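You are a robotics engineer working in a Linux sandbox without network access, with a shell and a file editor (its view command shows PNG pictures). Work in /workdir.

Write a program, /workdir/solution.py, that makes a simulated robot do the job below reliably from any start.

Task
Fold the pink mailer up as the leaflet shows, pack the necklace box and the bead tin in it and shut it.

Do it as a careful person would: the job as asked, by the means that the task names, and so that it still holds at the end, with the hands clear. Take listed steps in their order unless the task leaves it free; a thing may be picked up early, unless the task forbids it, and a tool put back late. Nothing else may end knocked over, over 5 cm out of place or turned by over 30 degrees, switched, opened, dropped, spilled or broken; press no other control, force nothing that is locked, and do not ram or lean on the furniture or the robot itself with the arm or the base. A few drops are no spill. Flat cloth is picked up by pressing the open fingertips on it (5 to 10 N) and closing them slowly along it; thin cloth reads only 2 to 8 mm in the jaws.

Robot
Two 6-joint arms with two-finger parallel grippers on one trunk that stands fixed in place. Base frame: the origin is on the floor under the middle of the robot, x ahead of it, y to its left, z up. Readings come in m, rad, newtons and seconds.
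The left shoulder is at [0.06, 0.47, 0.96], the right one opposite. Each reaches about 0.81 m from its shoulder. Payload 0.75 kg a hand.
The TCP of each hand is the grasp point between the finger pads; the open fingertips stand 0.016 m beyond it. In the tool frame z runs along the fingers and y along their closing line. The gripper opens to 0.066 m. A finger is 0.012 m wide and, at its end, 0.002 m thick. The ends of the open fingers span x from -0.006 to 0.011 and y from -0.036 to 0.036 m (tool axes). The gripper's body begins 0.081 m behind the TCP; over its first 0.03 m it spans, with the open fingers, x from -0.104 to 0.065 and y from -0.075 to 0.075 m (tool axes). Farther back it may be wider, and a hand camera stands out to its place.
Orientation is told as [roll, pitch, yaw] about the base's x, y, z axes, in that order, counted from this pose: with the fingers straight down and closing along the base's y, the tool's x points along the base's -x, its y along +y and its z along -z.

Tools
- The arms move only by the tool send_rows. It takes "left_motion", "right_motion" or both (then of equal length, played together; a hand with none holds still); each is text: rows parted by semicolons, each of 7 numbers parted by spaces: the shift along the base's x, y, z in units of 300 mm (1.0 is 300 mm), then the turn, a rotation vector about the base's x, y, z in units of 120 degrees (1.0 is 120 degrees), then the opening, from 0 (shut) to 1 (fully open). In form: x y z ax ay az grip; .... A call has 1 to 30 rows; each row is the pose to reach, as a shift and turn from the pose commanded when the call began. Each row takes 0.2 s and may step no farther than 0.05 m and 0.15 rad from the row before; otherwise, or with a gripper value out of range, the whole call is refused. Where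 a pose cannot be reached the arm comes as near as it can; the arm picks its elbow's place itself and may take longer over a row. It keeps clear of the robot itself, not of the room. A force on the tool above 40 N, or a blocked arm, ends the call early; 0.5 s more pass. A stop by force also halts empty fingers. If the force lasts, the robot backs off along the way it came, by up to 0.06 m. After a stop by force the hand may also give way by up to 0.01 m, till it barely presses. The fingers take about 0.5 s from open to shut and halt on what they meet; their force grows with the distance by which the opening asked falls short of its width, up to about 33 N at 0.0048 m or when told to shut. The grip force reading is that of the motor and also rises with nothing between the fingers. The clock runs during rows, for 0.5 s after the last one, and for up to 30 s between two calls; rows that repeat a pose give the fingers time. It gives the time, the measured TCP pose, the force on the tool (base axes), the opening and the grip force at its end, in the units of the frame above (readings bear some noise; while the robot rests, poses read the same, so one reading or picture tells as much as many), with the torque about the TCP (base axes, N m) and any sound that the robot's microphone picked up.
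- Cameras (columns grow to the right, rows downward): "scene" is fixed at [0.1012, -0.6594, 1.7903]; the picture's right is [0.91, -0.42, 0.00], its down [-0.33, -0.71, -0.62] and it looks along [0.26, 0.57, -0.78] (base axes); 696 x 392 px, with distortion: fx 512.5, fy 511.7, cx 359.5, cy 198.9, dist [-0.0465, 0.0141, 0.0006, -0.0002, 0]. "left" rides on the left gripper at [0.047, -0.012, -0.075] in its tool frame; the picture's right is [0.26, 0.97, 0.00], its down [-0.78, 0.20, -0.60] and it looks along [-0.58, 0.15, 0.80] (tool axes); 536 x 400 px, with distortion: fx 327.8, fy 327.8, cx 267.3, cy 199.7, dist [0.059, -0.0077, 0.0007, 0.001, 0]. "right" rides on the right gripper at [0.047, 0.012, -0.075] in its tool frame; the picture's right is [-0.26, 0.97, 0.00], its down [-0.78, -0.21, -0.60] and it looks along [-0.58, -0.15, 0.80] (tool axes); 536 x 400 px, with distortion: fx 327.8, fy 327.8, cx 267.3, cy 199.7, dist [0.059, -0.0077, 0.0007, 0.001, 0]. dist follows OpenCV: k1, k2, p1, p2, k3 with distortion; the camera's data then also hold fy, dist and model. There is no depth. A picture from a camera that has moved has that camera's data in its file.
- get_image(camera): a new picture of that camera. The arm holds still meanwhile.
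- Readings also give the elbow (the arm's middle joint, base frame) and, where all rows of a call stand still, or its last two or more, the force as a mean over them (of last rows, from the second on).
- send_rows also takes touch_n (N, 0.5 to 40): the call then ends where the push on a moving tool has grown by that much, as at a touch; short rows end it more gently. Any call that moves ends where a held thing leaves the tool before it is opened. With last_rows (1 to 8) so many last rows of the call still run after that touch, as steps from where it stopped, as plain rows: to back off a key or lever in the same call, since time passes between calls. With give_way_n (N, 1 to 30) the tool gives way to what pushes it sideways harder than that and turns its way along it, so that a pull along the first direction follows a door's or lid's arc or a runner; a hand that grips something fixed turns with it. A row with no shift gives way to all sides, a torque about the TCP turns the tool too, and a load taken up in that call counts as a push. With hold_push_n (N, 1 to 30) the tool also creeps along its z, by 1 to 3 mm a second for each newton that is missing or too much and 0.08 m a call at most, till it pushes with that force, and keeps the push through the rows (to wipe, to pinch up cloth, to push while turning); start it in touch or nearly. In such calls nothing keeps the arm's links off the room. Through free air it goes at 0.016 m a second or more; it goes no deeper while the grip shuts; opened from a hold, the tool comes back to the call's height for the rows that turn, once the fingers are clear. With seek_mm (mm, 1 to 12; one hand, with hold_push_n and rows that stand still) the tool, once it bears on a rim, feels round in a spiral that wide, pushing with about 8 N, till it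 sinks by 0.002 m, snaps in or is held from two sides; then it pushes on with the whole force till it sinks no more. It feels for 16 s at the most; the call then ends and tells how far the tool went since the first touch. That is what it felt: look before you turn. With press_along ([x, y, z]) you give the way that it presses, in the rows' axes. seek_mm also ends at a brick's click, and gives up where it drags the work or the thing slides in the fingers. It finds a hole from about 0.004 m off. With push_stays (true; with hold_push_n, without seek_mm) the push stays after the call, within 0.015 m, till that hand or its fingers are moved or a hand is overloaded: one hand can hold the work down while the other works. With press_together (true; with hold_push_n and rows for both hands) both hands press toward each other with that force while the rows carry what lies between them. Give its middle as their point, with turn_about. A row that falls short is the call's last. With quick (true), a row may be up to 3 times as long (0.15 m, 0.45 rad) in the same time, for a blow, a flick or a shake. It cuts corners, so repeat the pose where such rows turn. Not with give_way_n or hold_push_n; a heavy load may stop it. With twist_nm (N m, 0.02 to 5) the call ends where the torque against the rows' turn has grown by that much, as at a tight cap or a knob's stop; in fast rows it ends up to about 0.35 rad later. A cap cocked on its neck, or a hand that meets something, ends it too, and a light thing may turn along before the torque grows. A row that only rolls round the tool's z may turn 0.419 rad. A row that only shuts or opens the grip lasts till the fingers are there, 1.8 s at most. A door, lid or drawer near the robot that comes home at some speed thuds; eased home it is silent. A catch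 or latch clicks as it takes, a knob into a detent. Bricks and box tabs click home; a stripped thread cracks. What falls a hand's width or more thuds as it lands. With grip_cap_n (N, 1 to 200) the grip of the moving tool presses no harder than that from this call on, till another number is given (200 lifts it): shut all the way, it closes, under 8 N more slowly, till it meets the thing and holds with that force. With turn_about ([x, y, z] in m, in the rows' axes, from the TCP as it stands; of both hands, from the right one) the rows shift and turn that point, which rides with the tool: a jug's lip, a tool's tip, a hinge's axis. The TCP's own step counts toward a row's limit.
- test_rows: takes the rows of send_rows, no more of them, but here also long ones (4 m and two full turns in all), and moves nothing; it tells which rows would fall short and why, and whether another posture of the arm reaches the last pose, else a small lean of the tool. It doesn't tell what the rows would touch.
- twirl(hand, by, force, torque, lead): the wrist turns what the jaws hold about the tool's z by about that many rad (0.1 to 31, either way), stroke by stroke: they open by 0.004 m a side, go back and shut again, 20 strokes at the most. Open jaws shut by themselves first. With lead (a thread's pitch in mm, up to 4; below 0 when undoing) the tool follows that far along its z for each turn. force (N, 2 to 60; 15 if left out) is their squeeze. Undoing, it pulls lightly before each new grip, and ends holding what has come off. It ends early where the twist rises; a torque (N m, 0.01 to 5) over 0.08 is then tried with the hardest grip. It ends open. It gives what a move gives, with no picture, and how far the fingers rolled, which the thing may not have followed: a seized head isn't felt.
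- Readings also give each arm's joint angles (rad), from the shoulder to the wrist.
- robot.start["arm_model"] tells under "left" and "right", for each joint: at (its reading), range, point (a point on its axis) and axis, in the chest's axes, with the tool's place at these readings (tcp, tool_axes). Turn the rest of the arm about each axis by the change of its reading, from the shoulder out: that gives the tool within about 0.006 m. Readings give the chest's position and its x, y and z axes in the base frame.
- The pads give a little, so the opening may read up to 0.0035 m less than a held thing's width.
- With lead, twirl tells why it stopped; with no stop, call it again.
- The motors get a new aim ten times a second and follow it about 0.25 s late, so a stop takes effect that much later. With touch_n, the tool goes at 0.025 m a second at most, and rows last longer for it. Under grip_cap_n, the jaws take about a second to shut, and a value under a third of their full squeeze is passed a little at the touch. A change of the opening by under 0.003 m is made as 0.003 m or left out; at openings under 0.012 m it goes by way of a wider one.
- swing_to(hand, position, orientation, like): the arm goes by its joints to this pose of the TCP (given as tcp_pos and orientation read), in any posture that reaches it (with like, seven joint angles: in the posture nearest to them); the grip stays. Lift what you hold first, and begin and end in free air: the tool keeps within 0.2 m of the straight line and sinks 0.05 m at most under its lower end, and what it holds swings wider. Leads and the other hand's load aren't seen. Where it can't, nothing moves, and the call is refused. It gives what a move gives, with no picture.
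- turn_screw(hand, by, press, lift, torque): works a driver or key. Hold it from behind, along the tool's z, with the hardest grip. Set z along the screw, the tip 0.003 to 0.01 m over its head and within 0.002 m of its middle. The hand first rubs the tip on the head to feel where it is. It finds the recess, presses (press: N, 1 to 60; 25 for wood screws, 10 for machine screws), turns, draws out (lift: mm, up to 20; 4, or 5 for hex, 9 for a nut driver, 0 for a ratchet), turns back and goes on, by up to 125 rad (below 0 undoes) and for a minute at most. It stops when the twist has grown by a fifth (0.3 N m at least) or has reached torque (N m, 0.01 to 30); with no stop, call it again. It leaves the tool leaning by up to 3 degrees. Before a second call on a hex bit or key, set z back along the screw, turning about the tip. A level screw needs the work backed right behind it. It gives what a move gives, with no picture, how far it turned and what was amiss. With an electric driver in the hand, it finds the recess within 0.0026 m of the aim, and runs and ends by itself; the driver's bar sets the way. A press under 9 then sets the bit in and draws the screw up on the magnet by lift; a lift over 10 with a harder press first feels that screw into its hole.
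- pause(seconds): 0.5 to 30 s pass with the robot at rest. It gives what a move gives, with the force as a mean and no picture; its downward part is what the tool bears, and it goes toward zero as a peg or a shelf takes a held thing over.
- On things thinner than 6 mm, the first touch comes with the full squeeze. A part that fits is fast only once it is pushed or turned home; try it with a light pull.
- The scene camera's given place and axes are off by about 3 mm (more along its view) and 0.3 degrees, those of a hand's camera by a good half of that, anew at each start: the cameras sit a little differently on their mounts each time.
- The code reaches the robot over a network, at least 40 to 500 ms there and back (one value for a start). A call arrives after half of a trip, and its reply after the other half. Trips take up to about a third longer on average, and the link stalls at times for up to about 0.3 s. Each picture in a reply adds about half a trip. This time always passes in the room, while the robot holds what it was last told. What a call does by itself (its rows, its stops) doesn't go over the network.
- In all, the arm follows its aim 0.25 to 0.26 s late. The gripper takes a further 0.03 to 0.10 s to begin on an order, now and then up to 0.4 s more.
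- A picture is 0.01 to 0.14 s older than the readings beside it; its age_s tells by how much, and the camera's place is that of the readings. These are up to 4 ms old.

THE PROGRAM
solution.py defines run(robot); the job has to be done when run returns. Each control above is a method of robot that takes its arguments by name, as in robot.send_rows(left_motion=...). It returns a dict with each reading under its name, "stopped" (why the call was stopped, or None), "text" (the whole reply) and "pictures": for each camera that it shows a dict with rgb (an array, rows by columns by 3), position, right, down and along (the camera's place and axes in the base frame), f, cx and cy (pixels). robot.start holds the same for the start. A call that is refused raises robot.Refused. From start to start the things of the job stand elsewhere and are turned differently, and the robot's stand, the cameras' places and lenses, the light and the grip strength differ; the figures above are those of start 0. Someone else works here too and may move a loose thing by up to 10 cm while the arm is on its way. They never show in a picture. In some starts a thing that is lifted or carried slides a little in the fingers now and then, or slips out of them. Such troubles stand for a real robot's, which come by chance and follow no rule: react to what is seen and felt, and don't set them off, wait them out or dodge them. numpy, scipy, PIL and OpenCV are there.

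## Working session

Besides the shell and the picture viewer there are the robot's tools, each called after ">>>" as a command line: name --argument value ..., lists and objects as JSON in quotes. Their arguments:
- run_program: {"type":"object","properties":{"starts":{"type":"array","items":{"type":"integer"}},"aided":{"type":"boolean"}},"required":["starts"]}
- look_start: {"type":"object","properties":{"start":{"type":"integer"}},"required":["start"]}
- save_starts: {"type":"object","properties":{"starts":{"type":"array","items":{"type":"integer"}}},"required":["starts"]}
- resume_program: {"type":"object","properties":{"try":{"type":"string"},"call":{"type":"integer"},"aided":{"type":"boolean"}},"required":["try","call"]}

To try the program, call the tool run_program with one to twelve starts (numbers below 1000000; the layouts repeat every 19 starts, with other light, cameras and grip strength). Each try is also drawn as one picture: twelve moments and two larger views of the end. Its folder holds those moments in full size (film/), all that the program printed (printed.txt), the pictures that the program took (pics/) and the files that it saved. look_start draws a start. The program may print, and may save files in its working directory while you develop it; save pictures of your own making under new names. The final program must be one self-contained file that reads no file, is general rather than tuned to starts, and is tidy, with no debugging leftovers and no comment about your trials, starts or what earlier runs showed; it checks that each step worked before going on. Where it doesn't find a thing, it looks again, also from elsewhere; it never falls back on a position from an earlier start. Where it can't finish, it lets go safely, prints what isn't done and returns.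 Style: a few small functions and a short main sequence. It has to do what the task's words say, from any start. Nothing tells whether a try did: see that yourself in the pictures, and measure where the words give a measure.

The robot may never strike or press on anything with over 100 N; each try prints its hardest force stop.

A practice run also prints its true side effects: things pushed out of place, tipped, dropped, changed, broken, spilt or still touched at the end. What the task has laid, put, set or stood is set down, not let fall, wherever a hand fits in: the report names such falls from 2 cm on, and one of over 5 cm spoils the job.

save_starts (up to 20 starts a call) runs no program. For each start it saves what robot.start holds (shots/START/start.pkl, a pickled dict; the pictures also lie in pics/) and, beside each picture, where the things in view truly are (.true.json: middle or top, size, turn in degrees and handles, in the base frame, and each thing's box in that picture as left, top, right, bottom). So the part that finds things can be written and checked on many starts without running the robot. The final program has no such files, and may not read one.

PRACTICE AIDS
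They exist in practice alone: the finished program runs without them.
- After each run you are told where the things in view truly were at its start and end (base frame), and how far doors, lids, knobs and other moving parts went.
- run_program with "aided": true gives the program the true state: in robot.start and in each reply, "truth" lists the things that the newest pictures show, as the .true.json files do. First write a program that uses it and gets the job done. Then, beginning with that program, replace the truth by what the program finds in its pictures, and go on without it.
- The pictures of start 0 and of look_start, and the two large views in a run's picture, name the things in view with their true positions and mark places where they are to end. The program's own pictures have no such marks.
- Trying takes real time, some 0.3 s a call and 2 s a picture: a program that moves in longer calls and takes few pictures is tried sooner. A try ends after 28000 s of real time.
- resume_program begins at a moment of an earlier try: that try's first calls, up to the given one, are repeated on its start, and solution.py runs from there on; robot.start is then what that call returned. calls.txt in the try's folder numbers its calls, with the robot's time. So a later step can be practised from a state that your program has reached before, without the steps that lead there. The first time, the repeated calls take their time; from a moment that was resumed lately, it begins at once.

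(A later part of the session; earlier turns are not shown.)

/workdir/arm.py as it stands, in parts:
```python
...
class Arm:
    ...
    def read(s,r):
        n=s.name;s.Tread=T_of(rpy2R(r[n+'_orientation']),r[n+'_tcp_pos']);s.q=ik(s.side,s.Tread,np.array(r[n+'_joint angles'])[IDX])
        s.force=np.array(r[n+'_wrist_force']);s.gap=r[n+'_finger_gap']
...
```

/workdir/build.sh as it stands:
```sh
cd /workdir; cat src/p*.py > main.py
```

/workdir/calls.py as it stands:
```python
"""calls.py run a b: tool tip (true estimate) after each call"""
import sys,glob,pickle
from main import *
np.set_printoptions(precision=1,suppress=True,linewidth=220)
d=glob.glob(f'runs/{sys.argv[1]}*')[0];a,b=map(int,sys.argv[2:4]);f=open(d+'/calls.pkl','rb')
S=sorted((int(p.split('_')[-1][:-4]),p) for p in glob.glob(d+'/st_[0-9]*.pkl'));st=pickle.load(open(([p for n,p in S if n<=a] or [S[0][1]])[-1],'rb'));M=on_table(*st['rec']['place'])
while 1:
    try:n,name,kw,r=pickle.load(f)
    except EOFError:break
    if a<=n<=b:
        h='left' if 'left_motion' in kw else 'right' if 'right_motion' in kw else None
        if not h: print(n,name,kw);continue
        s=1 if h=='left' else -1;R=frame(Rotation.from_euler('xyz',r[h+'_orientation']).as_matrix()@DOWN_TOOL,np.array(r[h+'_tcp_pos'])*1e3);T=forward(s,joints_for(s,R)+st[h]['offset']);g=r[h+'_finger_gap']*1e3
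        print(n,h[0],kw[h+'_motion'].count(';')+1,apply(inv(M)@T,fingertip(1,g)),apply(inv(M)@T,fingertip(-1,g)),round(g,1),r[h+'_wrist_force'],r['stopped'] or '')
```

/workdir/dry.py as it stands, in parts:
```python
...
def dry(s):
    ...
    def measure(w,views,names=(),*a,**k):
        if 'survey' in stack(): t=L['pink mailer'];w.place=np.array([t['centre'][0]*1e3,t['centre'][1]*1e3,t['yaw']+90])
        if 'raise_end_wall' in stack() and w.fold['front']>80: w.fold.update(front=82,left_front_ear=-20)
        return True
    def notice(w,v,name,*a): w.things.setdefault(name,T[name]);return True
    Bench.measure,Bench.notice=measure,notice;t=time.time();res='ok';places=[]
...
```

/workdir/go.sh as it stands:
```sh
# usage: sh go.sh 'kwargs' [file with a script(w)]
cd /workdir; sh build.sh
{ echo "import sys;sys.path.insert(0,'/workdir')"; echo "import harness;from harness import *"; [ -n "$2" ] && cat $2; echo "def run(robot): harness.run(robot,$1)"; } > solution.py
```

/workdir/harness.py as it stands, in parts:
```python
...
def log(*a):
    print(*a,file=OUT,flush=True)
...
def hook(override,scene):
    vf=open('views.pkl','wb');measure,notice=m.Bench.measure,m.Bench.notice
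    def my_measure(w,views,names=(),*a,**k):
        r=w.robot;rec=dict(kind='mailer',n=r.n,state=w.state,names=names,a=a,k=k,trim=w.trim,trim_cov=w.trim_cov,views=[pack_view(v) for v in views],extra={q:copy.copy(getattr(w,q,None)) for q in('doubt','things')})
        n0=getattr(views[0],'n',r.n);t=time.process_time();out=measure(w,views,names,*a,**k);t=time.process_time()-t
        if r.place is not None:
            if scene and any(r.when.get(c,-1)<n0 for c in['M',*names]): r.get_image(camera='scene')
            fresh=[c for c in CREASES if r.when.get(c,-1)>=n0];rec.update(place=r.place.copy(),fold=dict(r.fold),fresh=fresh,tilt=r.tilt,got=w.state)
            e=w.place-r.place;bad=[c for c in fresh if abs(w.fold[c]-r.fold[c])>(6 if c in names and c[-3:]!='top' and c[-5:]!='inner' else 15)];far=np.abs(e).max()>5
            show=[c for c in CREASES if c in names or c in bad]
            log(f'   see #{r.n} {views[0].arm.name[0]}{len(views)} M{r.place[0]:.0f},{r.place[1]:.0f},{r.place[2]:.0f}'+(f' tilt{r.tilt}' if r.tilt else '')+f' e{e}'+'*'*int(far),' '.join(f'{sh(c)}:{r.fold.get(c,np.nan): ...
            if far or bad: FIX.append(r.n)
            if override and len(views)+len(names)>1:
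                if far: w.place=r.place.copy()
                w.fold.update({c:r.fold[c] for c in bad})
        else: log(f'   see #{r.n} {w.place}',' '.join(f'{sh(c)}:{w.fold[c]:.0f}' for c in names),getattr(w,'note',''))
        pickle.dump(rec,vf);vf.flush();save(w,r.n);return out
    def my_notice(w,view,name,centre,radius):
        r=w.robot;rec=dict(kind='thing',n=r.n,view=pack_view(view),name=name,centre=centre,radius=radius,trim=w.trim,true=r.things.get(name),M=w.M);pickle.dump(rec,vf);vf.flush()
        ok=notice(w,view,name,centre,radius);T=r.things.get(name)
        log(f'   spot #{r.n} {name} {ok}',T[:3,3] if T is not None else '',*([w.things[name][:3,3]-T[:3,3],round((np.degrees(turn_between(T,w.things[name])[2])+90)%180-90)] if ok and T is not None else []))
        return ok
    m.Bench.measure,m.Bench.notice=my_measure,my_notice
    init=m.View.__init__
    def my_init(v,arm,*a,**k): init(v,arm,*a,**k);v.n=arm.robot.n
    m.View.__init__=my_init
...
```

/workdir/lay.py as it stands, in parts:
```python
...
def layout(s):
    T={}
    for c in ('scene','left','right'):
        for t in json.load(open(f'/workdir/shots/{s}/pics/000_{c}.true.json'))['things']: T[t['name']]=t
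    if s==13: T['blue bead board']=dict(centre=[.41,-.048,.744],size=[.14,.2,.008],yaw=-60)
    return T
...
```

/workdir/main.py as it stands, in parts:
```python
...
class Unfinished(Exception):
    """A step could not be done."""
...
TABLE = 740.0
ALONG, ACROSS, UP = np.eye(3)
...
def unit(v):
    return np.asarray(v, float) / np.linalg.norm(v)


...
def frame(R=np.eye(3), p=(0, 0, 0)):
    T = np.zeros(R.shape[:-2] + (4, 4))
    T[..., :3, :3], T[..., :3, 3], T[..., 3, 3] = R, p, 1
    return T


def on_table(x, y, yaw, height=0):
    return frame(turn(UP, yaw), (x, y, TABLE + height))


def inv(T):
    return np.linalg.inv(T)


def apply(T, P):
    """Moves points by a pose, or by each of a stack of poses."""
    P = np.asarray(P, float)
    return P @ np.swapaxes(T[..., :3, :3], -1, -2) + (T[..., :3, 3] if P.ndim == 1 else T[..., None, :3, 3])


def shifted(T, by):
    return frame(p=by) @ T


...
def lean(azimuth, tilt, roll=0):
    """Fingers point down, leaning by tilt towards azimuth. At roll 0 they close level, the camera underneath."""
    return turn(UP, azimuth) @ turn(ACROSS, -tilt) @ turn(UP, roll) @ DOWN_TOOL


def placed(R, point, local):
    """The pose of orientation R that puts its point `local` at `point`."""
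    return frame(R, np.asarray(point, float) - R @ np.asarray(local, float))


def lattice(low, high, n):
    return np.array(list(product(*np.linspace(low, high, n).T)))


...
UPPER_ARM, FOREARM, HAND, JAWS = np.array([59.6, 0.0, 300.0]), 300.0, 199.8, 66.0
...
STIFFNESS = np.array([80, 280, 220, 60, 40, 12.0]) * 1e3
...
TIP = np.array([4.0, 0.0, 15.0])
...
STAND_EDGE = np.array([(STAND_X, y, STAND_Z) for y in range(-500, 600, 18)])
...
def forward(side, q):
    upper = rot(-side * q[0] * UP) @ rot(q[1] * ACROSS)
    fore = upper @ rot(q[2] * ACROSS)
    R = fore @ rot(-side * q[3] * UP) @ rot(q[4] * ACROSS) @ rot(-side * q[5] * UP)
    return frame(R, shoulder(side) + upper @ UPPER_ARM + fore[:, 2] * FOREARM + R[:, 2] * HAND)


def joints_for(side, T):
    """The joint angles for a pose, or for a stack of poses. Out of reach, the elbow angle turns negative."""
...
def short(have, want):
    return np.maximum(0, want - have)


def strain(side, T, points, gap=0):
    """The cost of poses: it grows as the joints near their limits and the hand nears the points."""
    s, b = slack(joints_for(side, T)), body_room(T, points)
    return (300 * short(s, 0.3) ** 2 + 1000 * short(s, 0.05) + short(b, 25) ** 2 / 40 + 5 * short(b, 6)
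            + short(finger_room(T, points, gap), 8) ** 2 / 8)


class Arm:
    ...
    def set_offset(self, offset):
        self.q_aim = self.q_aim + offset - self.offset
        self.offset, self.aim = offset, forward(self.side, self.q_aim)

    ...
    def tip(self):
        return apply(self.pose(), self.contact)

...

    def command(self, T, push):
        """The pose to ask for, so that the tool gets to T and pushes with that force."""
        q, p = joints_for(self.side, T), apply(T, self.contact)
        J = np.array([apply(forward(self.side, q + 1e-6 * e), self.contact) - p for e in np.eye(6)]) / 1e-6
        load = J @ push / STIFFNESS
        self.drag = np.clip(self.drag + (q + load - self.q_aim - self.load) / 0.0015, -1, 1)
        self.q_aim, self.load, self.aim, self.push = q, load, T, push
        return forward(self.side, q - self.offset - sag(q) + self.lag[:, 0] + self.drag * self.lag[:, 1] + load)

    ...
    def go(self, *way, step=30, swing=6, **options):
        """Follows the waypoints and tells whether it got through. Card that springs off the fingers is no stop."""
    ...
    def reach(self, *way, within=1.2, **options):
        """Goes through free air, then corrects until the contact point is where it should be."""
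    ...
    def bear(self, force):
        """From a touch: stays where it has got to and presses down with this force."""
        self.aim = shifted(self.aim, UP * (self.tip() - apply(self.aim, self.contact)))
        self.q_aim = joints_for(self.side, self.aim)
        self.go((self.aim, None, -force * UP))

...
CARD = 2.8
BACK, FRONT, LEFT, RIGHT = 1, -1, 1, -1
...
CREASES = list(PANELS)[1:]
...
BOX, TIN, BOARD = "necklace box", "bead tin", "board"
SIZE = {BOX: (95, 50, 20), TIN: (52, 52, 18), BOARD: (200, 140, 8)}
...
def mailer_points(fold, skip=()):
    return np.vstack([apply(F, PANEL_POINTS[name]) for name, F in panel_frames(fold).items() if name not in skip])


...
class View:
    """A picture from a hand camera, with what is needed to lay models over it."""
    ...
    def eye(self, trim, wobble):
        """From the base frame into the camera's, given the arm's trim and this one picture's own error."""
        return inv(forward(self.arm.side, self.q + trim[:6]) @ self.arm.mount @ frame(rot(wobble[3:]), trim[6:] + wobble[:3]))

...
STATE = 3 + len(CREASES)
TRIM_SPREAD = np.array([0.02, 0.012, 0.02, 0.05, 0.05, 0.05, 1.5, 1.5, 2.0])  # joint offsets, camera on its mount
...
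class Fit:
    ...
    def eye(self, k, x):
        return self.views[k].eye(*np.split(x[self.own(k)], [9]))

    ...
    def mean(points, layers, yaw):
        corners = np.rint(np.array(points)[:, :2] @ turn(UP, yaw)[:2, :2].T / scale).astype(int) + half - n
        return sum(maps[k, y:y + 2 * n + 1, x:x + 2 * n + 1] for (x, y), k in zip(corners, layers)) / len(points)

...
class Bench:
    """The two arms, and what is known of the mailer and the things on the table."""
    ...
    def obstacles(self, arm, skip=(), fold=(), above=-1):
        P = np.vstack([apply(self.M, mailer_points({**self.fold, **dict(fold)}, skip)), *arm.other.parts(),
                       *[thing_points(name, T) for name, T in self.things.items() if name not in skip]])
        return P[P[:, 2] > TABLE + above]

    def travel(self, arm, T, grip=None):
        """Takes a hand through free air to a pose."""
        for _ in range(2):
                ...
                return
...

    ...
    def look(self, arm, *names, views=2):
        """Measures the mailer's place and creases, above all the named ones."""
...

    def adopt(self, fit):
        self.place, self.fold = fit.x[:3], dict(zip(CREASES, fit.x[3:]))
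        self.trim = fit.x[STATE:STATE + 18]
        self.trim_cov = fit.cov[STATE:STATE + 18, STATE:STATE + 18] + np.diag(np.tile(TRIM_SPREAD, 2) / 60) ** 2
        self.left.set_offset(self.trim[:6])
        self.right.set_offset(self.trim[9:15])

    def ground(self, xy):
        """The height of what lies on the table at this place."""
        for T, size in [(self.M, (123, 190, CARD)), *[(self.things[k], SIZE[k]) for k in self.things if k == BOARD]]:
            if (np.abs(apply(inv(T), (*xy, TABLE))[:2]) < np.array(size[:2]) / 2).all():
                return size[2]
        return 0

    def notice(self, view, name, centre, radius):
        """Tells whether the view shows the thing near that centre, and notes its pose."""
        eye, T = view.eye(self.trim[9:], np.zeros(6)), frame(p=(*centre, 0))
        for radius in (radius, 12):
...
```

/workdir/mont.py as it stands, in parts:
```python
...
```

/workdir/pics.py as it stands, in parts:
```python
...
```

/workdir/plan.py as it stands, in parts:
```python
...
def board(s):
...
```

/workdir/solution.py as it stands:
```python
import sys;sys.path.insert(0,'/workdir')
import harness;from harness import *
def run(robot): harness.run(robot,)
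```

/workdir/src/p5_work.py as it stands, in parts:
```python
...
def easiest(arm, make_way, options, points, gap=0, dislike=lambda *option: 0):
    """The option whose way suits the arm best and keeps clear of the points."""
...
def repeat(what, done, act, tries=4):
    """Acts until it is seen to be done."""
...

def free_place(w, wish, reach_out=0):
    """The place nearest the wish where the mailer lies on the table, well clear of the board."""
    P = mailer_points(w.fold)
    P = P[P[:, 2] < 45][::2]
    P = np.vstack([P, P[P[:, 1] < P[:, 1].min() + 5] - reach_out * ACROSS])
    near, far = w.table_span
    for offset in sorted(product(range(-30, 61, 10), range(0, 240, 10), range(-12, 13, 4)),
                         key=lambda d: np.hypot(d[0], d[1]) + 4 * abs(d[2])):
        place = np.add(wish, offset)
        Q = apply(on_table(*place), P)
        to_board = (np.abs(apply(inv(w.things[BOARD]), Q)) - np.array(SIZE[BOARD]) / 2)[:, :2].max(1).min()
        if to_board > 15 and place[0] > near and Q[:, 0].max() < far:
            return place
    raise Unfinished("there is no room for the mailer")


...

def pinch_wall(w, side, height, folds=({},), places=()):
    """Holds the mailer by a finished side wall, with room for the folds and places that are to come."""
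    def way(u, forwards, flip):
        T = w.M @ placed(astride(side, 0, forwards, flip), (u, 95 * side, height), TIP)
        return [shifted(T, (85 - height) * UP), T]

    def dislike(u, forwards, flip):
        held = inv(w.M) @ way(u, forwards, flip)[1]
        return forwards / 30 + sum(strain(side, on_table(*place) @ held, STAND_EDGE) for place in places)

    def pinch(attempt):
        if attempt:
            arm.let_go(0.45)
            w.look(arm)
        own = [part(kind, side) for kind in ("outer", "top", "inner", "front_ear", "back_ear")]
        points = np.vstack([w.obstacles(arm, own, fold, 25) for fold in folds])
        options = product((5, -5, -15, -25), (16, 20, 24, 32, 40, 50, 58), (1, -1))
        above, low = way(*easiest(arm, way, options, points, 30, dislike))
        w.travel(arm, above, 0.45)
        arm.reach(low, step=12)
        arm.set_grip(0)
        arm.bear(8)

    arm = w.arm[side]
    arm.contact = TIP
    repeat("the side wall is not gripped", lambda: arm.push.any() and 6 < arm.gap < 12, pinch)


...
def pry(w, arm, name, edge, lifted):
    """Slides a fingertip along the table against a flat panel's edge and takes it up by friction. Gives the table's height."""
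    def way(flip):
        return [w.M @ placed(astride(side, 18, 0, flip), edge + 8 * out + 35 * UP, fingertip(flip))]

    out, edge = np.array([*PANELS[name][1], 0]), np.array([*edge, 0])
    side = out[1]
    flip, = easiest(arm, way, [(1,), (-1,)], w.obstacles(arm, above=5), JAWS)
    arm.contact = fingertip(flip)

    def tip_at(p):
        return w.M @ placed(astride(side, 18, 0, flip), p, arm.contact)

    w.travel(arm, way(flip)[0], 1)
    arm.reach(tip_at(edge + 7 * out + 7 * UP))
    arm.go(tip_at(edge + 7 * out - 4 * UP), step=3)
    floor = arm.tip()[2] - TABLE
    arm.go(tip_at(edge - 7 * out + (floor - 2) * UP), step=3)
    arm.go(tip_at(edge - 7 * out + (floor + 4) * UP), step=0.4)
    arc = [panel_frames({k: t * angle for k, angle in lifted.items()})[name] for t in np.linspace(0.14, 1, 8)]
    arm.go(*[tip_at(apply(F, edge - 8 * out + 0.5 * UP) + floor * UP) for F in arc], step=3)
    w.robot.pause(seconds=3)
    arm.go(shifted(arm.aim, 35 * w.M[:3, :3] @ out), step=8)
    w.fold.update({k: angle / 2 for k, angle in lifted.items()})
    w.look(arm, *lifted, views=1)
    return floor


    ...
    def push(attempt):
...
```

```bash
cd /workdir; python3 - <<'E'
p=open('src/p5_work.py').read()
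a=p.index('def free_place');b=p.index('def pinch_wall')
p=p[:a]+'''def has_room(w, place, outline):
    """Whether the mailer would lie on the table there, well clear of the board."""
    P, (near, far) = apply(on_table(*place), outline), w.table_span
    to_board = (np.abs(apply(inv(w.things[BOARD]), P)) - np.array(SIZE[BOARD]) / 2)[:, :2].max(1).min()
    return to_board > 15 and place[0] > near and P[:, 0].max() < far


def footprint(w, reach_out=0):
    P = mailer_points(w.fold)
    P = P[P[:, 2] < 45][::2]
    return np.vstack([P, P[P[:, 1] < P[:, 1].min() + 5] - reach_out * ACROSS])


def free_place(w, wish, reach_out=0):
    """The place nearest the wish where the mailer has room, and as much more as a finger needs on its right."""
    outline = footprint(w, reach_out)
    for offset in sorted(product(range(-30, 61, 10), range(0, 240, 10), range(-12, 13, 4)),
                         key=lambda d: np.hypot(d[0], d[1]) + 5 * abs(d[2]) + 2 * short(d[0], 0)):
        if has_room(w, np.add(wish, offset), outline):
            return np.add(wish, offset).astype(float)
    raise Unfinished("there is no room for the mailer")


def lies_at(w, place):
    return np.linalg.norm(w.place[:2] - place[:2]) < 14 and abs(w.place[2] - place[2]) < 4


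def press_on(w, arm, T, grip, force):
    """Sets the fingertips on the flat card and presses it to the table."""
    arm.contact = TIP
    w.travel(arm, shifted(T, 35 * UP), grip)
    arm.reach(shifted(T, 10 * UP), within=2)
    arm.go(shifted(T, -1 * UP), step=3)
    arm.bear(force)
    w.touched(arm, CARD + 5 * abs(T[2, 0]))


def hold_flat(w, u):
    def way(azimuth, tilt):
        return [w.M @ placed(lean(azimuth, tilt), (u, -200, z), TIP) for z in (0, 35)]

    option = easiest(w.right, way, product((75, 90, 105), (30, 36)), w.obstacles(w.right, above=15), JAWS)
    press_on(w, w.right, way(*option)[0], 0.9, 18)


def strokes(w, at, pulls):
    """Drawn along by one point, the mailer swings in behind it like a trailer. Gives where each straight pull leaves it."""
    P = mailer_points(w.fold)
    centre = P.mean(0) * (1, 1, 0)
    spread = np.linalg.norm(P[P[:, 2] < 10] - centre, axis=1).mean()
    (cx, cy, _), (x, y, _) = apply(w.M, [centre, (*at, 0)])
    drawbar, pulls = complex(x - cx, y - cy), pulls @ (1, 1j)
    before = np.angle(drawbar * pulls.conj())
    after = 2 * np.arctan(np.tan(before / 2) * np.exp(-np.abs(pulls * drawbar) / (spread ** 2 + abs(drawbar) ** 2)))
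    yaw = w.place[2] + np.degrees(after - before)
    origin = complex(x, y) + pulls - complex(*at) * np.exp(1j * np.radians(yaw))
    return np.c_[origin.real, origin.imag, yaw], np.abs(np.sin(after) / (np.sin(before) + 1e-9))


def best_stroke(w, place):
    """Where to set the left fingertips, and where to draw them, to bring the mailer nearest a place."""
    arm, outline, points, options = w.left, footprint(w), w.obstacles(w.left, above=15), []
    spots = [*product((-40, -15, 10, 35), (-70, -35, 0, 35, 70, 130, 205)), *product((60, 85, 150, 200) * (w.fold["back"] < 10), (-60, 0, 60))]
    pulls = lattice((-240, -240), (240, 240), 60)
    for at in spots:
        ends, unsteady = strokes(w, at, pulls)
        cost = np.linalg.norm(ends[:, :2] - place[:2], axis=1) + 12 * np.abs(ends[:, 2] - place[2]) + 8 * unsteady
        for k in [k for k in np.argsort(cost)[:40] if has_room(w, ends[k], outline)][:1]:
            for azimuth, tilt in ((-90, 20), (-60, 20), (-75, 32)):
                A = w.M @ placed(lean(azimuth, tilt), (*at, 0), TIP)
                B = shifted(A, (*pulls[k], 0))
                options.append((cost[k] + strain(LEFT, A, points) + strain(LEFT, B, STAND_EDGE), A, B, ends[k]))
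    if not options:
        raise Unfinished("there is no room to move the mailer")
    return min(options, key=lambda option: option[0])[1:]


def drag(w, wish):
    """Slides the blank to a place with the left hand's fingertips."""
    def slide(_):
        start, end, result = best_stroke(w, place)
        press_on(w, arm, start, 0, 11)
        pull = end[:3, 3] - start[:3, 3]
        arm.go((arm.aim, None, 4 * unit(pull) - 11 * UP), shifted(arm.aim, pull), step=8)
        arm.go((shifted(arm.aim, 8 * UP), None, (0, 0, 0)), shifted(arm.aim, 50 * UP))
        w.place = result
        w.look(arm, views=1)

    arm, place = w.left, free_place(w, wish)
    repeat("the blank is not moved to its work place", lambda: lies_at(w, place), slide, 6)


'''+p[b:]
p=p.replace('''    floor = arm.tip()[2] - TABLE
''','''    floor = arm.tip()[2] - TABLE
''')
open('src/p5_work.py','w').write(p)
p=open('src/p4_bench.py').read()
p=p.replace('''    def adopt(self, fit):
        self.place, self.fold = fit.x[:3], dict(zip(CREASES, fit.x[3:]))
        self.trim = fit.x[STATE:STATE + 18]
        self.trim_cov = fit.cov[STATE:STATE + 18, STATE:STATE + 18] + np.diag(np.tile(TRIM_SPREAD, 2) / 60) ** 2
        self.left.set_offset(self.trim[:6])
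        self.right.set_offset(self.trim[9:15])
''','''    def adopt(self, fit):
        self.place, self.fold = fit.x[:3], dict(zip(CREASES, fit.x[3:]))
        self.set_trim(fit.x[STATE:STATE + 18], fit.cov[STATE:STATE + 18, STATE:STATE + 18])

    def set_trim(self, trim, cov):
        self.trim, self.trim_cov = trim, cov + np.diag(np.tile(TRIM_SPREAD, 2) / 60) ** 2
        self.left.set_offset(trim[:6])
        self.right.set_offset(trim[9:15])

    def touched(self, arm, height):
        """Corrects the arm's trim by a touch, at which its contact point is known to be this high."""
        h, miss = np.zeros(18), TABLE + height - arm.tip()[2]
        h[9 * (arm.side < 0):][:6] = arm.jacobian(arm.q + arm.offset)[:, 2]
        if abs(miss) < 5:
            gain = self.trim_cov @ h / (h @ self.trim_cov @ h + 0.7 ** 2)
            self.set_trim(self.trim + gain * miss, self.trim_cov - np.outer(gain, h @ self.trim_cov))
''')
open('src/p4_bench.py','w').write(p)
p=open('src/p1_arm.py').read()
p=p.replace('''    def command(self, T, push):
        """The pose to ask for, so that the tool gets to T and pushes with that force."""
        q, p = joints_for(self.side, T), apply(T, self.contact)
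        J = np.array([apply(forward(self.side, q + 1e-6 * e), self.contact) - p for e in np.eye(6)]) / 1e-6
        load = J @ push / STIFFNESS
''','''    def jacobian(self, q):
        here, *moved = [apply(forward(self.side, q + step), self.contact) for step in np.eye(7, 6, -1) * 1e-6]
        return (moved - here) / 1e-6

    def command(self, T, push):
        """The pose to ask for, so that the tool gets to T and pushes with that force."""
        q = joints_for(self.side, T)
        load = self.jacobian(q) @ push / STIFFNESS if push.any() else np.zeros(6)
''')
open('src/p1_arm.py','w').write(p)
p=open('harness.py').read()
p=p.replace("    init=m.View.__init__","""    touched=m.Bench.touched
    def my_touched(w,arm,h): log(f'   touch {arm.name} miss {TABLE+h-arm.tip()[2]:.1f}');touched(w,arm,h)
    m.Bench.touched=my_touched
    init=m.View.__init__""").replace("""+f' e{e}'+""","""+(f' plan{(rec["state"][:3]-r.place).round()}' if np.abs(rec['state'][:3]-r.place).max()>4 else '')+f' e{e}'+""")
open('harness.py','w').write(p)
E
sh build.sh; cat > t7.py <<'E'
from main import *
import pickle
from lay import layout
np.set_printoptions(precision=0,suppress=True,linewidth=220)
class Rb:
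    def __init__(s,d): s.start=d
for s in range(19):
    d=pickle.load(open(f'/workdir/shots/{s}/start.pkl','rb'));L=layout(s);w=Bench(Rb(d));t=L['pink mailer'];w.place=np.array([t['centre'][0]*1e3,t['centre'][1]*1e3,t['yaw']+90])
    w.right.q=joints_for(-1,frame(lean(50,15),(300,-230,960)));w.right.elbow=np.array([150,-400,1200.])
    c=lambda n:np.array(L[n]['centre'][:2])*1e3;w.things[BOARD]=on_table(*(.61*c(BOX)+.39*c(TIN)),L[TIN]['yaw']+90);x=apply(w.M,mailer_points(w.fold))[:,0];w.table_span=x.min()+15,x.max()+10;out=[w.place]
    for wish in((320,130,0),(405,130,-3)):
        pl=free_place(w,wish);out+=['->',pl]
        for k in range(5):
            if lies_at(w,pl):break
            A,B,e=best_stroke(w,pl);out+=['@',apply(inv(w.M)@A,TIP)[:2],e];w.place=e
        w.fold['back']=86
    print(s,*out)
E
python3 t7.py
```

```text
0 [366. 199.  15.] -> [320. 130.   0.] @ [ 85. -60.] [318. 121.   0.] -> [405. 130.  -3.] @ [-40.   0.] [403. 140.  -3.]
1 [449. 229.  33.] -> [310. 160.  -4.] @ [150. -60.] [312. 164.  -4.] -> [405. 230.  -3.] @ [-15. -35.] [396. 242.  -3.] @ [-15. 130.] [399. 229.  -3.]
2 [378. 106.  23.] -> [320. 150.   0.] @ [-15. -70.] [297. 175.   0.] @ [60. -0.] [317. 146.  -0.] -> [405. 130.  -3.] @ [-40.  -0.] [402. 165.  -3.] @ [-15. 205.] [406. 128.  -3.]
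3 [347. 247.  27.] -> [330. 170.   0.] @ [150. -60.] [330. 172.  -0.] -> [425. 160.  -3.] @ [-40.  -0.] [423. 190.  -3.] @ [-40. 205.] [429. 162.  -3.]
4 [329. 156.  21.] -> [320. 130.   0.] @ [200. -60.] [317. 123.  -0.] -> [405. 130.  -3.] @ [-40.  -0.] [402. 141.  -3.]
5 [392. 225.  30.] -> [320. 130.   0.] @ [150. -60.] [325. 158.  -0.] @ [60. 60.] [321. 129.   0.] -> [405. 140.  -3.] @ [-40.  -0.] [407. 148.  -3.]
6 [372. 179.   9.] -> [320. 130.   0.] @ [ 60. -60.] [320. 128.  -0.] -> [425. 180.  -3.] @ [-40. -35.] [415. 204.  -3.] @ [-15. 130.] [419. 183.  -3.]
7 [361. 230.  28.] -> [320. 150.   0.] @ [150. -60.] [327. 158.  -0.] -> [405. 140.  -3.] @ [-40.  35.] [378. 144.  -3.] @ [-40.  -0.] [407. 140.  -3.]
8 [336. 216.  -8.] -> [320. 150.   0.] @ [-15. -70.] [314. 150.  -0.] -> [415. 140.  -3.] @ [-40.  -0.] [416. 168.  -3.] @ [-15. 205.] [419. 139.  -3.]
9 [315. 224.  23.] -> [320. 130.   0.] @ [150.  60.] [316. 136.  -0.] -> [405. 140.  -3.] @ [-40.  -0.] [402. 154.  -3.] @ [-40. 130.] [406. 142.  -3.]
10 [315. 112.   1.] -> [320. 130.   0.] @ [35. -0.] [319. 133.  -0.] -> [405. 130.  -3.] @ [-40.  -0.] [404. 151.  -3.] @ [ 35. 205.] [401. 131.  -3.]
11 [421. 281.   3.] -> [340. 190.   0.] @ [ 35. -35.] [337. 189.   0.] -> [415. 170.  -3.] @ [-40.  35.] [396. 174.  -3.] @ [-40.  -0.] [416. 171.  -3.]
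12 [364. 176.  27.] -> [320. 200.   0.] @ [-15. 130.] [368. 297.   0.] @ [60.  0.] [323. 205.  -0.] -> [425. 170.  -3.] @ [-40.  35.] [421. 172.  -6.]
13 [346. 279.  18.] -> [320. 260.   0.] @ [200. -60.] [310. 258.   0.] -> [405. 310.  -3.] @ [-15.  -0.] [403. 302.  -4.]
14 [342. 220.   6.] -> [320. 130.   0.] @ [ 60. -60.] [311. 133.   0.] -> [425. 160.  -3.] @ [-15.  -0.] [421. 169.  -3.]
15 [445. 271.  21.] -> [320. 130.   0.] @ [ 35. -70.] [309. 129.   0.] -> [405. 160.  -3.] @ [-15.  -0.] [402. 165.  -3.]
16 [334. 113.  -3.] -> [320. 130.   0.] @ [ 35. 130.] [321. 131.   0.] -> [405. 130.  -3.] @ [-40.   0.] [406. 150.  -3.] @ [-15. 205.] [409. 129.  -3.]
17 [361. 235.  -4.] -> [320. 190.   0.] @ [-15. -35.] [322. 191.   0.] -> [405. 210.  -3.] @ [-40.  -0.] [407. 210.  -3.]
18 [323. 196.  20.] -> [320. 130.   0.] @ [150.   0.] [318. 129.   0.] -> [405. 140.  -3.] @ [-40.  -0.] [403. 147.  -3.]
```

```bash
cd /workdir; python3 - <<'E'
p=open('src/p5_work.py').read()
p=p.replace('def has_room(w, place, outline):','def has_room(w, place, outline, margin=15):').replace('to_board > 15 and','to_board > margin and')
p=p.replace('''    return np.linalg.norm(w.place[:2] - place[:2]) < 14 and abs(w.place[2] - place[2]) < 4''','''    return (np.abs(w.place - place) < (13, 30, 4)).all() and has_room(w, w.place, footprint(w), 3)''')
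p=p.replace('cost = np.linalg.norm(ends[:, :2] - place[:2], axis=1) + 12 * np.abs(ends[:, 2] - place[2]) + 8 * unsteady','cost = np.abs(ends - place) @ (1, 0.5, 8) + 8 * unsteady')
p=p.replace("place[0] > near and P[:, 0].max() < far","place[0] > near and P[:, 0].max() < far + 15 - margin")
open('src/p5_work.py','w').write(p)
E
sh go.sh 'first=1,resume=("057","s1")'
```

```text
(no output)
```

>>> resume_program --try "057_start2" --call 46 --aided true

```text
start 2: the program ran to its end; ended at 99 s after 1 calls; force stops 0; side effects: none; picture: runs/058_start2/film.png
truly, at the start (base frame, m): pink mailer middle [0.378, 0.106, 0.741], turned -67.0 degrees; necklace box middle [0.356, -0.25, 0.758], turned -136.0 degrees; pink mailer inside top [0.382, 0.107, 0.743], turned -67.0 degrees; bead tin middle [0.289, -0.171, 0.757], turned 40.0 degrees; pink mailer front wall middle [0.293, 0.07, 0.741], turned to 0.0 degrees (shut 90.0, open 0.0); pink mailer left outer wall middle [0.328, 0.226, 0.741], turned to 0.0 degrees (shut 90.0, open 0.0); pink mailer left front ear middle [0.247, 0.184, 0.741], turned to -0.0 degrees (shut 90.0, open 0.0); pink mailer left wall top middle [0.315, 0.258, 0.741], turned to 0.0 degrees (shut 90.0, open 0.0); pink mailer back wall middle [0.464, 0.142, 0.741], turned to -0.0 degrees (shut 90.0, open 0.0); pink mailer left back ear middle [0.416, 0.254, 0.741], turned to 0.0 degrees (shut 90.0, open 0.0); pink mailer left inner wall middle [0.302, 0.29, 0.741], turned to 0.0 degrees (shut 90.0, open 0.0); blue bead board middle [0.331, -0.22, 0.744], turned -140.0 degrees; pink mailer right front ear middle [0.341, -0.042, 0.741], turned to -0.0 degrees (shut 90.0, open 0.0); pink mailer right outer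 wall middle [0.428, -0.014, 0.741], turned to 0.0 degrees (shut 90.0, open 0.0); pink mailer right inner wall middle [0.455, -0.078, 0.741], turned to 0.0 degrees (shut 90.0, open 0.0); pink mailer right wall top middle [0.442, -0.046, 0.741], turned to 0.0 degrees (shut 90.0, open 0.0)
truly, at the end (base frame, m): pink mailer middle [0.378, 0.106, 0.741], turned -67.0 degrees; necklace box middle [0.356, -0.25, 0.758], turned -136.0 degrees; pink mailer inside top [0.382, 0.107, 0.743], turned -67.0 degrees; bead tin middle [0.289, -0.171, 0.757], turned 40.0 degrees; pink mailer left inner wall middle [0.302, 0.29, 0.741], turned to 0.0 degrees (shut 90.0, open 0.0); blue bead board middle [0.331, -0.22, 0.744], turned -140.0 degrees; pink mailer left wall top middle [0.315, 0.258, 0.741], turned to 0.0 degrees (shut 90.0, open 0.0); pink mailer right inner wall middle [0.455, -0.078, 0.741], turned to 0.0 degrees (shut 90.0, open 0.0); pink mailer right front ear middle [0.341, -0.042, 0.741], turned to -0.0 degrees (shut 90.0, open 0.0); pink mailer right wall top middle [0.442, -0.046, 0.741], turned to 0.0 degrees (shut 90.0, open 0.0); pink mailer left outer wall middle [0.328, 0.226, 0.741], turned to 0.0 degrees (shut 90.0, open 0.0); pink mailer left back ear middle [0.416, 0.254, 0.741], turned to 0.0 degrees (shut 90.0, open 0.0); pink mailer right outer wall middle [0.428, -0.014, 0.741], turned to 0.0 degrees (shut 90.0, open 0.0); pink mailer left lid wing middle [0.507, 0.279, 0.741], turned to 0.0 degrees (shut 90.0, open 0.0); pink mailer left front ear middle [0.247, 0.184, 0.741], turned to -0.0 degrees (shut 90.0, open 0.0); pink mailer right back ear middle [0.51, 0.028, 0.741], turned to 0.0 degrees (shut 90.0, open 0.0)
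truly, parts that move: pink mailer front wall turns from 90 (shut) to 0 (open) degrees: 0 at the start, 0 to 0 on the way, 0 at the end; pink mailer left outer wall turns from 90 (shut) to 0 (open) degrees: 0 at the start, 0 to 0 on the way, 0 at the end; pink mailer left front ear turns from 90 (shut) to 0 (open) degrees: -0 at the start, -0 to -0 on the way, -0 at the end; pink mailer left wall top turns from 90 (shut) to 0 (open) degrees: 0 at the start, 0 to 0 on the way, 0 at the end; pink mailer back wall turns from 90 (shut) to 0 (open) degrees: -0 at the start, -0 to -0 on the way, -0 at the end; pink mailer left back ear turns from 90 (shut) to 0 (open) degrees: 0 at the start, 0 to 0 on the way, 0 at the end; pink mailer left inner wall turns from 90 (shut) to 0 (open) degrees: 0 at the start, 0 to 0 on the way, 0 at the end; pink mailer right front ear turns from 90 (shut) to 0 (open) degrees: -0 at the start, -0 to -0 on the way, -0 at the end
BUG ~~~~~^^^^^^^^^^^^^^^^^^^^^^^^^^^^^^^^^^^^^^^^^^^^^^^^^^^^^^^^^^^^^^^^^^^^^^^^^^^^^^^^^
  File "/workdir/main.py", line 926, in repeat
    act(attempt)
    ~~~^^^^^^^^^
  File "/workdir/main.py", line 1013, in slide
    start, end, result = best_stroke(w, place)
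                         ~~~~~~~~~~~^^^^^^^^^^
  File "/workdir/main.py", line 995, in best_stroke
    spots = [*product((-40, -15, 10, 35), (-70, -35, 0, 35, 70, 130, 205)), *product((60, 85, 150, 200) * (w.fold["back"] < 10), (-60, 0, 60))]
                                                                                     ~~~~~~~~~~~~~~~~~~~^~~~~~~~~~~~~~~~~~~~~~~
TypeError: can't multiply sequence by non-int of type 'numpy.bool'
 #46 t99 real0 fixes[]
```

```bash
cd /workdir; cat runs/058*/dev.txt | cut -c1-200
```

```text
== stage 1 the back wall #46 t99 real0
drag #46 t99 (320, 130, 0)
== end BUG ~~~~~^^^^^^^^^^^^^^^^^^^^^^^^^^^^^^^^^^^^^^^^^^^^^^^^^^^^^^^^^^^^^^^^^^^^^^^^^^^^^^^^^
  File "/workdir/main.py", line 926, in repeat
    act(attempt)
    ~~~^^^^^^^^^
  File "/workdir/main.py", line 1013, in slide
    start, end, result = best_stroke(w, place)
                         ~~~~~~~~~~~^^^^^^^^^^
  File "/workdir/main.py", line 995, in best_stroke
    spots = [*product((-40, -15, 10, 35), (-70, -35, 0, 35, 70, 130, 205)), *product((60, 85, 150, 200) * (w.fold["back"] < 10), (-60, 0, 60))]
                                                                                     ~~~~~~~~~~~~~~~~~~~^~~~~~~~~~~~~~~~~~~~~~~
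TypeError: can't multiply sequence by non-int of type 'numpy.bool'
 #46 t99 real0
   peek end #47 M[378. 106.  23.] tilt0 
```

```bash
cd /workdir; python3 - <<'E'
p=open('src/p5_work.py').read()
p=p.replace('''    spots = [*product((-40, -15, 10, 35), (-70, -35, 0, 35, 70, 130, 205)), *product((60, 85, 150, 200) * (w.fold["back"] < 10), (-60, 0, 60))]
''','''    spots = list(product((-40, -15, 10, 35), (-70, -35, 0, 35, 70, 130, 205)))
    if w.fold["back"] < 10:
        spots += product((60, 85, 150, 200), (-60, 0, 60))
''')
open('src/p5_work.py','w').write(p)
p=open('dry.py').read()
p=p.replace("        return True\n    def notice","        w.fold={k:np.float64(v) for k,v in w.fold.items()};return True\n    Bench.touched=lambda *a:0\n    def notice")
open('dry.py','w').write(p)
E
sh go.sh 'first=1,resume=("057","s1")'; python3 dry.py 2
```

```text
2 ok 484 t1277 cpu45 [317, 147, 0] [407, 136, -3] [407, 136, -3] [302, 110, 17] [320, 85, 22]
    l slack q5 raise_end_wall/travel -0.0; l body carry -6.07; l body fold_side_wall/roll_in/carry -6.01; r travel fold_side_wall/roll_in/travel 1.02; r slack q4 fold_side_wall/roll_in/look -0.0; l body  -1.62; l travel pinch_wall/travel 2.89; l slack q4 shut_lid/travel -0.0; l body shut_lid -2.82;
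```

>>> resume_program --try "057_start2" --call 46 --aided true

```text
start 2: the program ran to its end; ended at 916 s after 388 calls; force stops 0; side effects: order box right inner is still touched; picture: runs/059_start2/film.png
truly, at the start (base frame, m): pink mailer middle [0.378, 0.106, 0.741], turned -67.0 degrees; necklace box middle [0.356, -0.25, 0.758], turned -136.0 degrees; pink mailer inside top [0.382, 0.107, 0.743], turned -67.0 degrees; bead tin middle [0.289, -0.171, 0.757], turned 40.0 degrees; pink mailer front wall middle [0.293, 0.07, 0.741], turned to 0.0 degrees (shut 90.0, open 0.0); pink mailer left outer wall middle [0.328, 0.226, 0.741], turned to 0.0 degrees (shut 90.0, open 0.0); pink mailer left front ear middle [0.247, 0.184, 0.741], turned to -0.0 degrees (shut 90.0, open 0.0); pink mailer left wall top middle [0.315, 0.258, 0.741], turned to 0.0 degrees (shut 90.0, open 0.0); pink mailer back wall middle [0.464, 0.142, 0.741], turned to -0.0 degrees (shut 90.0, open 0.0); pink mailer left back ear middle [0.416, 0.254, 0.741], turned to 0.0 degrees (shut 90.0, open 0.0); pink mailer left inner wall middle [0.302, 0.29, 0.741], turned to 0.0 degrees (shut 90.0, open 0.0); blue bead board middle [0.331, -0.22, 0.744], turned -140.0 degrees; pink mailer right front ear middle [0.341, -0.042, 0.741], turned to -0.0 degrees (shut 90.0, open 0.0); pink mailer right outer wall middle [0.428, -0.014, 0.741], turned to 0.0 degrees (shut 90.0, open 0.0); pink mailer right inner wall middle [0.455, -0.078, 0.741], turned to 0.0 degrees (shut 90.0, open 0.0); pink mailer right wall top middle [0.442, -0.046, 0.741], turned to 0.0 degrees (shut 90.0, open 0.0)
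truly, at the end (base frame, m): pink mailer middle [0.396, 0.142, 0.742], turned -96.0 degrees; necklace box middle [0.357, -0.261, 0.758], turned -136.0 degrees; pink mailer inside top [0.4, 0.141, 0.743], turned -96.0 degrees; bead tin middle [0.291, -0.181, 0.757], turned 39.0 degrees; pink mailer right inner wall middle [0.376, -0.056, 0.741], turned to 0.3 degrees (shut 90.0, open 0.0); pink mailer right wall top middle [0.38, -0.022, 0.741], turned to -0.1 degrees (shut 90.0, open 0.0); pink mailer right outer wall middle [0.383, 0.013, 0.742], turned to -0.2 degrees (shut 90.0, open 0.0); pink mailer right front ear middle [0.31, 0.03, 0.772], turned to -25.7 degrees (shut 90.0, open 0.0); pink mailer right back ear middle [0.453, 0.014, 0.771], turned to -11.1 degrees (shut 90.0, open 0.0); pink mailer left front ear middle [0.37, 0.244, 0.773], turned to 81.3 degrees (shut 90.0, open 0.0); pink mailer left wall top middle [0.412, 0.305, 0.752], turned to 0.8 degrees (shut 90.0, open 0.0); pink mailer right lid wing middle [0.457, 0.025, 0.865], turned to 0.6 degrees (shut 90.0, open 0.0); pink mailer left inner wall middle [0.415, 0.339, 0.758], turned to 0.9 degrees (shut 90.0, open 0.0); blue bead board middle [0.331, -0.23, 0.744], turned -140.0 degrees; pink mailer left outer wall middle [0.409, 0.271, 0.746], turned to 9.0 degrees (shut 90.0, open 0.0); pink mailer left lid wing middle [0.479, 0.245, 0.865], turned to 0.0 degrees (shut 90.0, open 0.0)
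truly, parts that move: pink mailer front wall turns from 90 (shut) to 0 (open) degrees: 0 at the start, -0.6 to 153.5 on the way, 88.2 at the end; pink mailer left outer wall turns from 90 (shut) to 0 (open) degrees: 0 at the start, -1.4 to 24.3 on the way, 9 at the end; pink mailer left front ear turns from 90 (shut) to 0 (open) degrees: -0 at the start, -54.2 to 137.1 on the way, 81.3 at the end; pink mailer left wall top turns from 90 (shut) to 0 (open) degrees: 0 at the start, -0.1 to 12.6 on the way, 0.8 at the end; pink mailer back wall turns from 90 (shut) to 0 (open) degrees: -0 at the start, -0.3 to 146.4 on the way, 85 at the end; pink mailer left back ear turns from 90 (shut) to 0 (open) degrees: 0 at the start, -51 to 144.7 on the way, 85.9 at the end; pink mailer left inner wall turns from 90 (shut) to 0 (open) degrees: 0 at the start, 0 to 11.6 on the way, 0.9 at the end; pink mailer right front ear turns from 90 (shut) to 0 (open) degrees: -0 at the start, -48.8 to 1.4 on the way, -25.7 at the end
FAIL the left side: a side wall is not lifted #433 t915 real978 fixes[117, 185]
```

```bash
cd /workdir; cat runs/059*/dev.txt | cut -c1-200
```

```text
== stage 1 the back wall #46 t99 real0
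drag #46 t99 (320, 130, 0)
   touch left miss -0.8
   see #58 l1 M302,179,14 plan[  4.  13. -14.] e[-1.6  0.3  0.9]  
   touch left miss -0.6
   see #70 l1 M319,135,6 plan[ 2. 13. -6.] e[-0.5 -0.3  1.1]  
   touch left miss -0.4
   see #79 l1 M341,151,3 plan[-12.   4.  -3.] e[-0.2  0.8  0.5]  
   touch left miss 0.3
   see #91 l1 M316,150,0 e[-1.9 -0.3  0.9]  
hold_flat #91 t187 25
   touch right miss -0.3
   see #100 l1 M317,153,0 e[-2.6  0.1  1. ]  
raise_end_wall #100 t204 1
pry #100 t204 left left_back_ear (80, 152)
   see #117 l1 M317,153,0 e[0.6 0.1 1.1] Lbe:0(10)* 
pry #117 t238 left left_back_ear (80, 152)
   see #132 l1 M317,152,0 e[1.4 0.8 0.9] Lbe:2(6) 
pry #132 t274 left left_back_ear (80, 152)
   see #152 l1 M318,152,0 e[ 0.2 -0.6  0.6] Lbe:20(20) 
   see #185 l2 M318,152,0 e[-1.6  0.6  0.4] back:86(86) Lbe:20?(3) Rbe:-11(-25)* 
== stage 2 the front wall #187 t391 real382
drag #187 t391 (405, 130, -3)
   touch left miss -0.3
   see #198 l1 M396,115,-8 plan[12. -1.  5.] e[-1.4  0.7  0.2]  
   touch left miss -0.4
   see #212 l1 M393,142,-5 plan[-1.  6.  2.] e[-0.4 -0.8  0.9]  
hold_flat #212 t434 -25
   touch right miss 0.2
   see #221 l1 M394,145,-5 e[-1.   0.   1.1]  
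raise_end_wall #221 t449 -1
pry #221 t449 left left_front_ear (-80, 152)
   see #236 l1 M394,143,-5 e[-0.   1.5  1.3] Lfe:21(20) 
   see #264 l2 M395,143,-5 e[0.7 0.1 0.5] front:92(91) Lfe:4(0) Rfe:-26(-26) 
== stage 3 the left side #264 t552 real555
fold_ear #264 t552 -1 1
sweep_ear #264 t552 -1 1
   see #281 l1 M397,142,-6 e[-0.8 -0.3  0.9] front:92?(93) Lfe:11(10) 
   see #297 l2 M397,142,-6 e[-0.3  0.3  1.3] front:92?(81) Lfe:82(84) 
fold_ear #297 t626 1 1
   see #317 l2 M396,142,-6 e[-1.  -0.6  1.1] back:69(68) Lbe:86(86) 
square_wall #317 t684 1
   see #335 l2 M395,142,-5 e[-1.7 -0.5  0.3] back:85(84) Lbe:86?(85) 
square_wall #335 t712 -1
   see #351 l2 M396,142,-6 e[-1.   0.4  1.2] front:88(89) Lfe:82(81) 
roll_in #351 t737 1
pry #351 t737 left left_inner (0, 229)
   see #366 l1 M396,142,-6 e[ 0.1 -0.3  1.1] Lo:-0?(3) Lt:1(-2) Li:1(4) 
pry #366 t770 left left_inner (0, 229)
   see #384 l1 M396,142,-6 e[-0.6 -0.9  1.2] Lo:-0?(10) Lt:1(-2) Li:1(2) 
pry #384 t805 left left_inner (0, 229)
   see #403 l1 M396,142,-6 e[-0.3 -0.6  1.3] Lo:-0?(10) Lt:1(-1) Li:1(1) 
pry #403 t844 left left_inner (0, 229)
   see #420 l1 M396,142,-6 e[ 0.1 -0.7  1.4] Lo:8(8) Lt:1(1) Li:1(2) 
pry #420 t882 left left_inner (0, 229)
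   see #433 l1 M396,142,-6 e[-0.2  0.   1.4] Lo:9(6) Lt:1(3) Li:1(6) 
== end FAIL the left side: a side wall is not lifted #433 t915 real978
   peek end #434 M[396. 142.  -6.] tilt0 front:88? back:85? Lfe:81 Lbe:86? Lo:9 Rfe:-26 Rbe:-11
```

```bash
cd /workdir; python3 calls.py 059 101 150 | awk '{print}' | cut -c1-110 | grep -v get_image | awk '$3>1 || /pause/ || 1' | sed 's/  */ /g'; python3 pics.py 059 4:14 5 .7
```

```text
101 l 10 [ 72.9 164.1 35.1] [ 74.4 101.5 55.5] 65.8 [1.7, -1.3, 3.8] 
102 l 1 [ 74. 164.1 34.5] [ 75.4 101.6 54.8] 65.8 [-6.4, 3.8, 2.1] 
103 l 1 [ 75.7 161.6 33.9] [76.6 99. 54.1] 65.8 [-6.5, 4.9, 2.8] 
104 l 1 [ 74.6 160.9 34.7] [75.6 98.4 55. ] 65.8 [8.1, -2.7, -5.7] 
105 l 1 [ 73.5 160.8 8.4] [74. 98.2 28.7] 65.8 [2.1, -0.8, 3.4] 
106 l 1 [ 73.9 159.7 5.8] [75.4 97.2 26.1] 65.8 [-6.1, 4.1, 2.3] 
107 l 1 [ 74.3 159.9 6.8] [75.5 97.3 27. ] 65.8 [-0.3, -0.8, -5.7] 
108 l 4 [ 76.8 161.1 1.4] [78.1 98.8 22.2] 65.7 [-8.2, 4.8, 19.6] 
109 l 5 [ 77.6 158.9 1.4] [79.9 96. 21.3] 66.0 [-8.7, 12.3, 13.4] 
110 l 15 [ 78.2 152.8 3.5] [79.3 89.8 23.5] 66.0 [1.2, 5.0, -7.4] 
111 l 15 [ 74.9 135.4 32.8] [75.4 72.8 52.9] 65.8 [-0.9, 2.5, -6.8] 
112 pause {'seconds': 3}
113 l 5 [ 75.6 170.2 32.9] [ 76.7 107.6 53.1] 65.8 [8.0, -4.1, -5.3] 
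114 l 30 [ -8.8 151.7 121.1] [ 53.8 172.1 119.8] 65.8 [2.6, -0.6, 1.1] 
115 l 4 [ 2.9 158. 129.4] [ 60.3 188.9 120.8] 65.8 [1.5, -2.0, 3.8] 
116 l 1 [ 2.7 157.6 132.1] [ 60. 188.8 123.5] 65.8 [5.1, 1.9, -7.3] 
118 l 30 [ 68.5 162.2 103. ] [ 73.6 100.3 124.6] 65.8 [-0.6, 1.9, -5.5] 
119 l 4 [ 75.8 161.9 35.5] [77.1 99.3 56. ] 65.8 [1.9, -0.3, 4.8] 
120 l 1 [ 77.3 162. 34.4] [77.9 99.3 54.4] 65.8 [-8.0, 3.5, 2.7] 
121 l 1 [ 75.2 161.2 7.7] [76.5 98.5 27.6] 65.8 [1.4, -0.1, 3.6] 
122 l 1 [ 77. 158.6 6.7] [78.3 96.1 27.4] 65.8 [-5.3, 1.1, 3.8] 
123 l 1 [ 78.1 160.3 6.9] [79.3 97.9 27.5] 65.8 [-0.3, -0.1, -3.7] 
124 l 4 [ 77.3 162.2 1.1] [79.1 99.7 21.4] 65.7 [-11.0, 5.8, 20.4] 
125 l 5 [ 78.9 159.3 1.5] [82.1 96.5 21.5] 66.0 [-9.9, 13.6, 13.7] 
126 l 15 [ 79.6 152.2 3.2] [81.4 89.2 22.9] 66.0 [2.8, 3.6, -7.0] 
127 l 15 [ 77.8 136.1 32.4] [78.9 73.4 52.2] 65.8 [0.3, 1.8, -6.5] 
128 pause {'seconds': 3}
129 l 5 [ 78.1 169.1 33.6] [ 79.3 106.4 53.8] 65.8 [8.3, -5.4, -4.0] 
130 l 27 [ 31.9 176.5 119.7] [ 87.9 201.6 96. ] 65.8 [2.5, 2.5, 4.6] 
131 l 1 [ 33.4 176.9 120.4] [ 89.3 202.4 96.8] 65.8 [2.5, 1.6, -7.5] 
133 l 26 [ 79.7 160.2 37.9] [80.5 97.6 58.2] 65.8 [1.9, -0.1, 4.3] 
134 l 1 [ 78.1 160.6 34.5] [79.1 98. 54.7] 65.8 [-1.1, 0.3, 3.2] 
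135 l 1 [ 77.5 161.6 34.2] [78.7 99. 54.5] 65.8 [1.6, -2.3, -4.6] 
136 l 1 [ 80.1 162.7 35.6] [ 80.6 100. 55.7] 65.8 [5.5, -1.1, -5.9] 
137 l 1 [ 80.9 162. 7.4] [81.6 99.3 27.6] 65.8 [2.8, 0.5, 3.6] 
138 l 1 [ 78.2 160.2 5.5] [79.6 97.8 26.1] 65.8 [-4.1, 2.3, 3.7] 
139 l 1 [ 77.8 161.5 7.5] [78.8 98.8 27.4] 65.8 [1.1, 1.3, -5.5] 
140 l 1 [ 79.4 158.9 7.9] [80.1 96.4 28.4] 65.8 [-3.8, 1.6, 1.9] 
141 l 4 [ 80.2 158.9 1.2] [80.6 96.3 21.8] 65.9 [-10.0, 6.7, 19.4] 
142 l 5 [ 81.5 156. 1.4] [83.8 93. 21.1] 66.0 [-9.8, 13.1, 13.8] 
143 l 15 [ 82.2 151.4 4. ] [83.3 88.5 23.9] 66.0 [1.5, 3.8, -6.6] 
144 l 15 [ 80.4 136.5 32.5] [81.4 73.7 52.8] 66.0 [0.8, 2.8, -6.7] 
145 pause {'seconds': 3}
146 l 5 [ 80.7 168.3 33.9] [ 81.1 105.8 54.5] 65.8 [8.6, -4.8, -5.9] 
147 l 30 [ 47.9 147.1 146. ] [-16.1 155.3 133. ] 65.8 [8.1, -4.2, -2.7] 
148 l 2 [ 45.1 145.4 147.4] [-17.9 158. 133.4] 65.8 [7.7, -3.7, -1.8] 
149 l 1 [ 42.8 146.8 141.7] [-20.6 159.3 129. ] 65.8 [-1.9, 0.5, 2.8] 
150 l 1 [ 42.7 147.1 143.4] [-20.8 159.1 130.8] 65.8 [1.7, -2.5, -4.4] 
```

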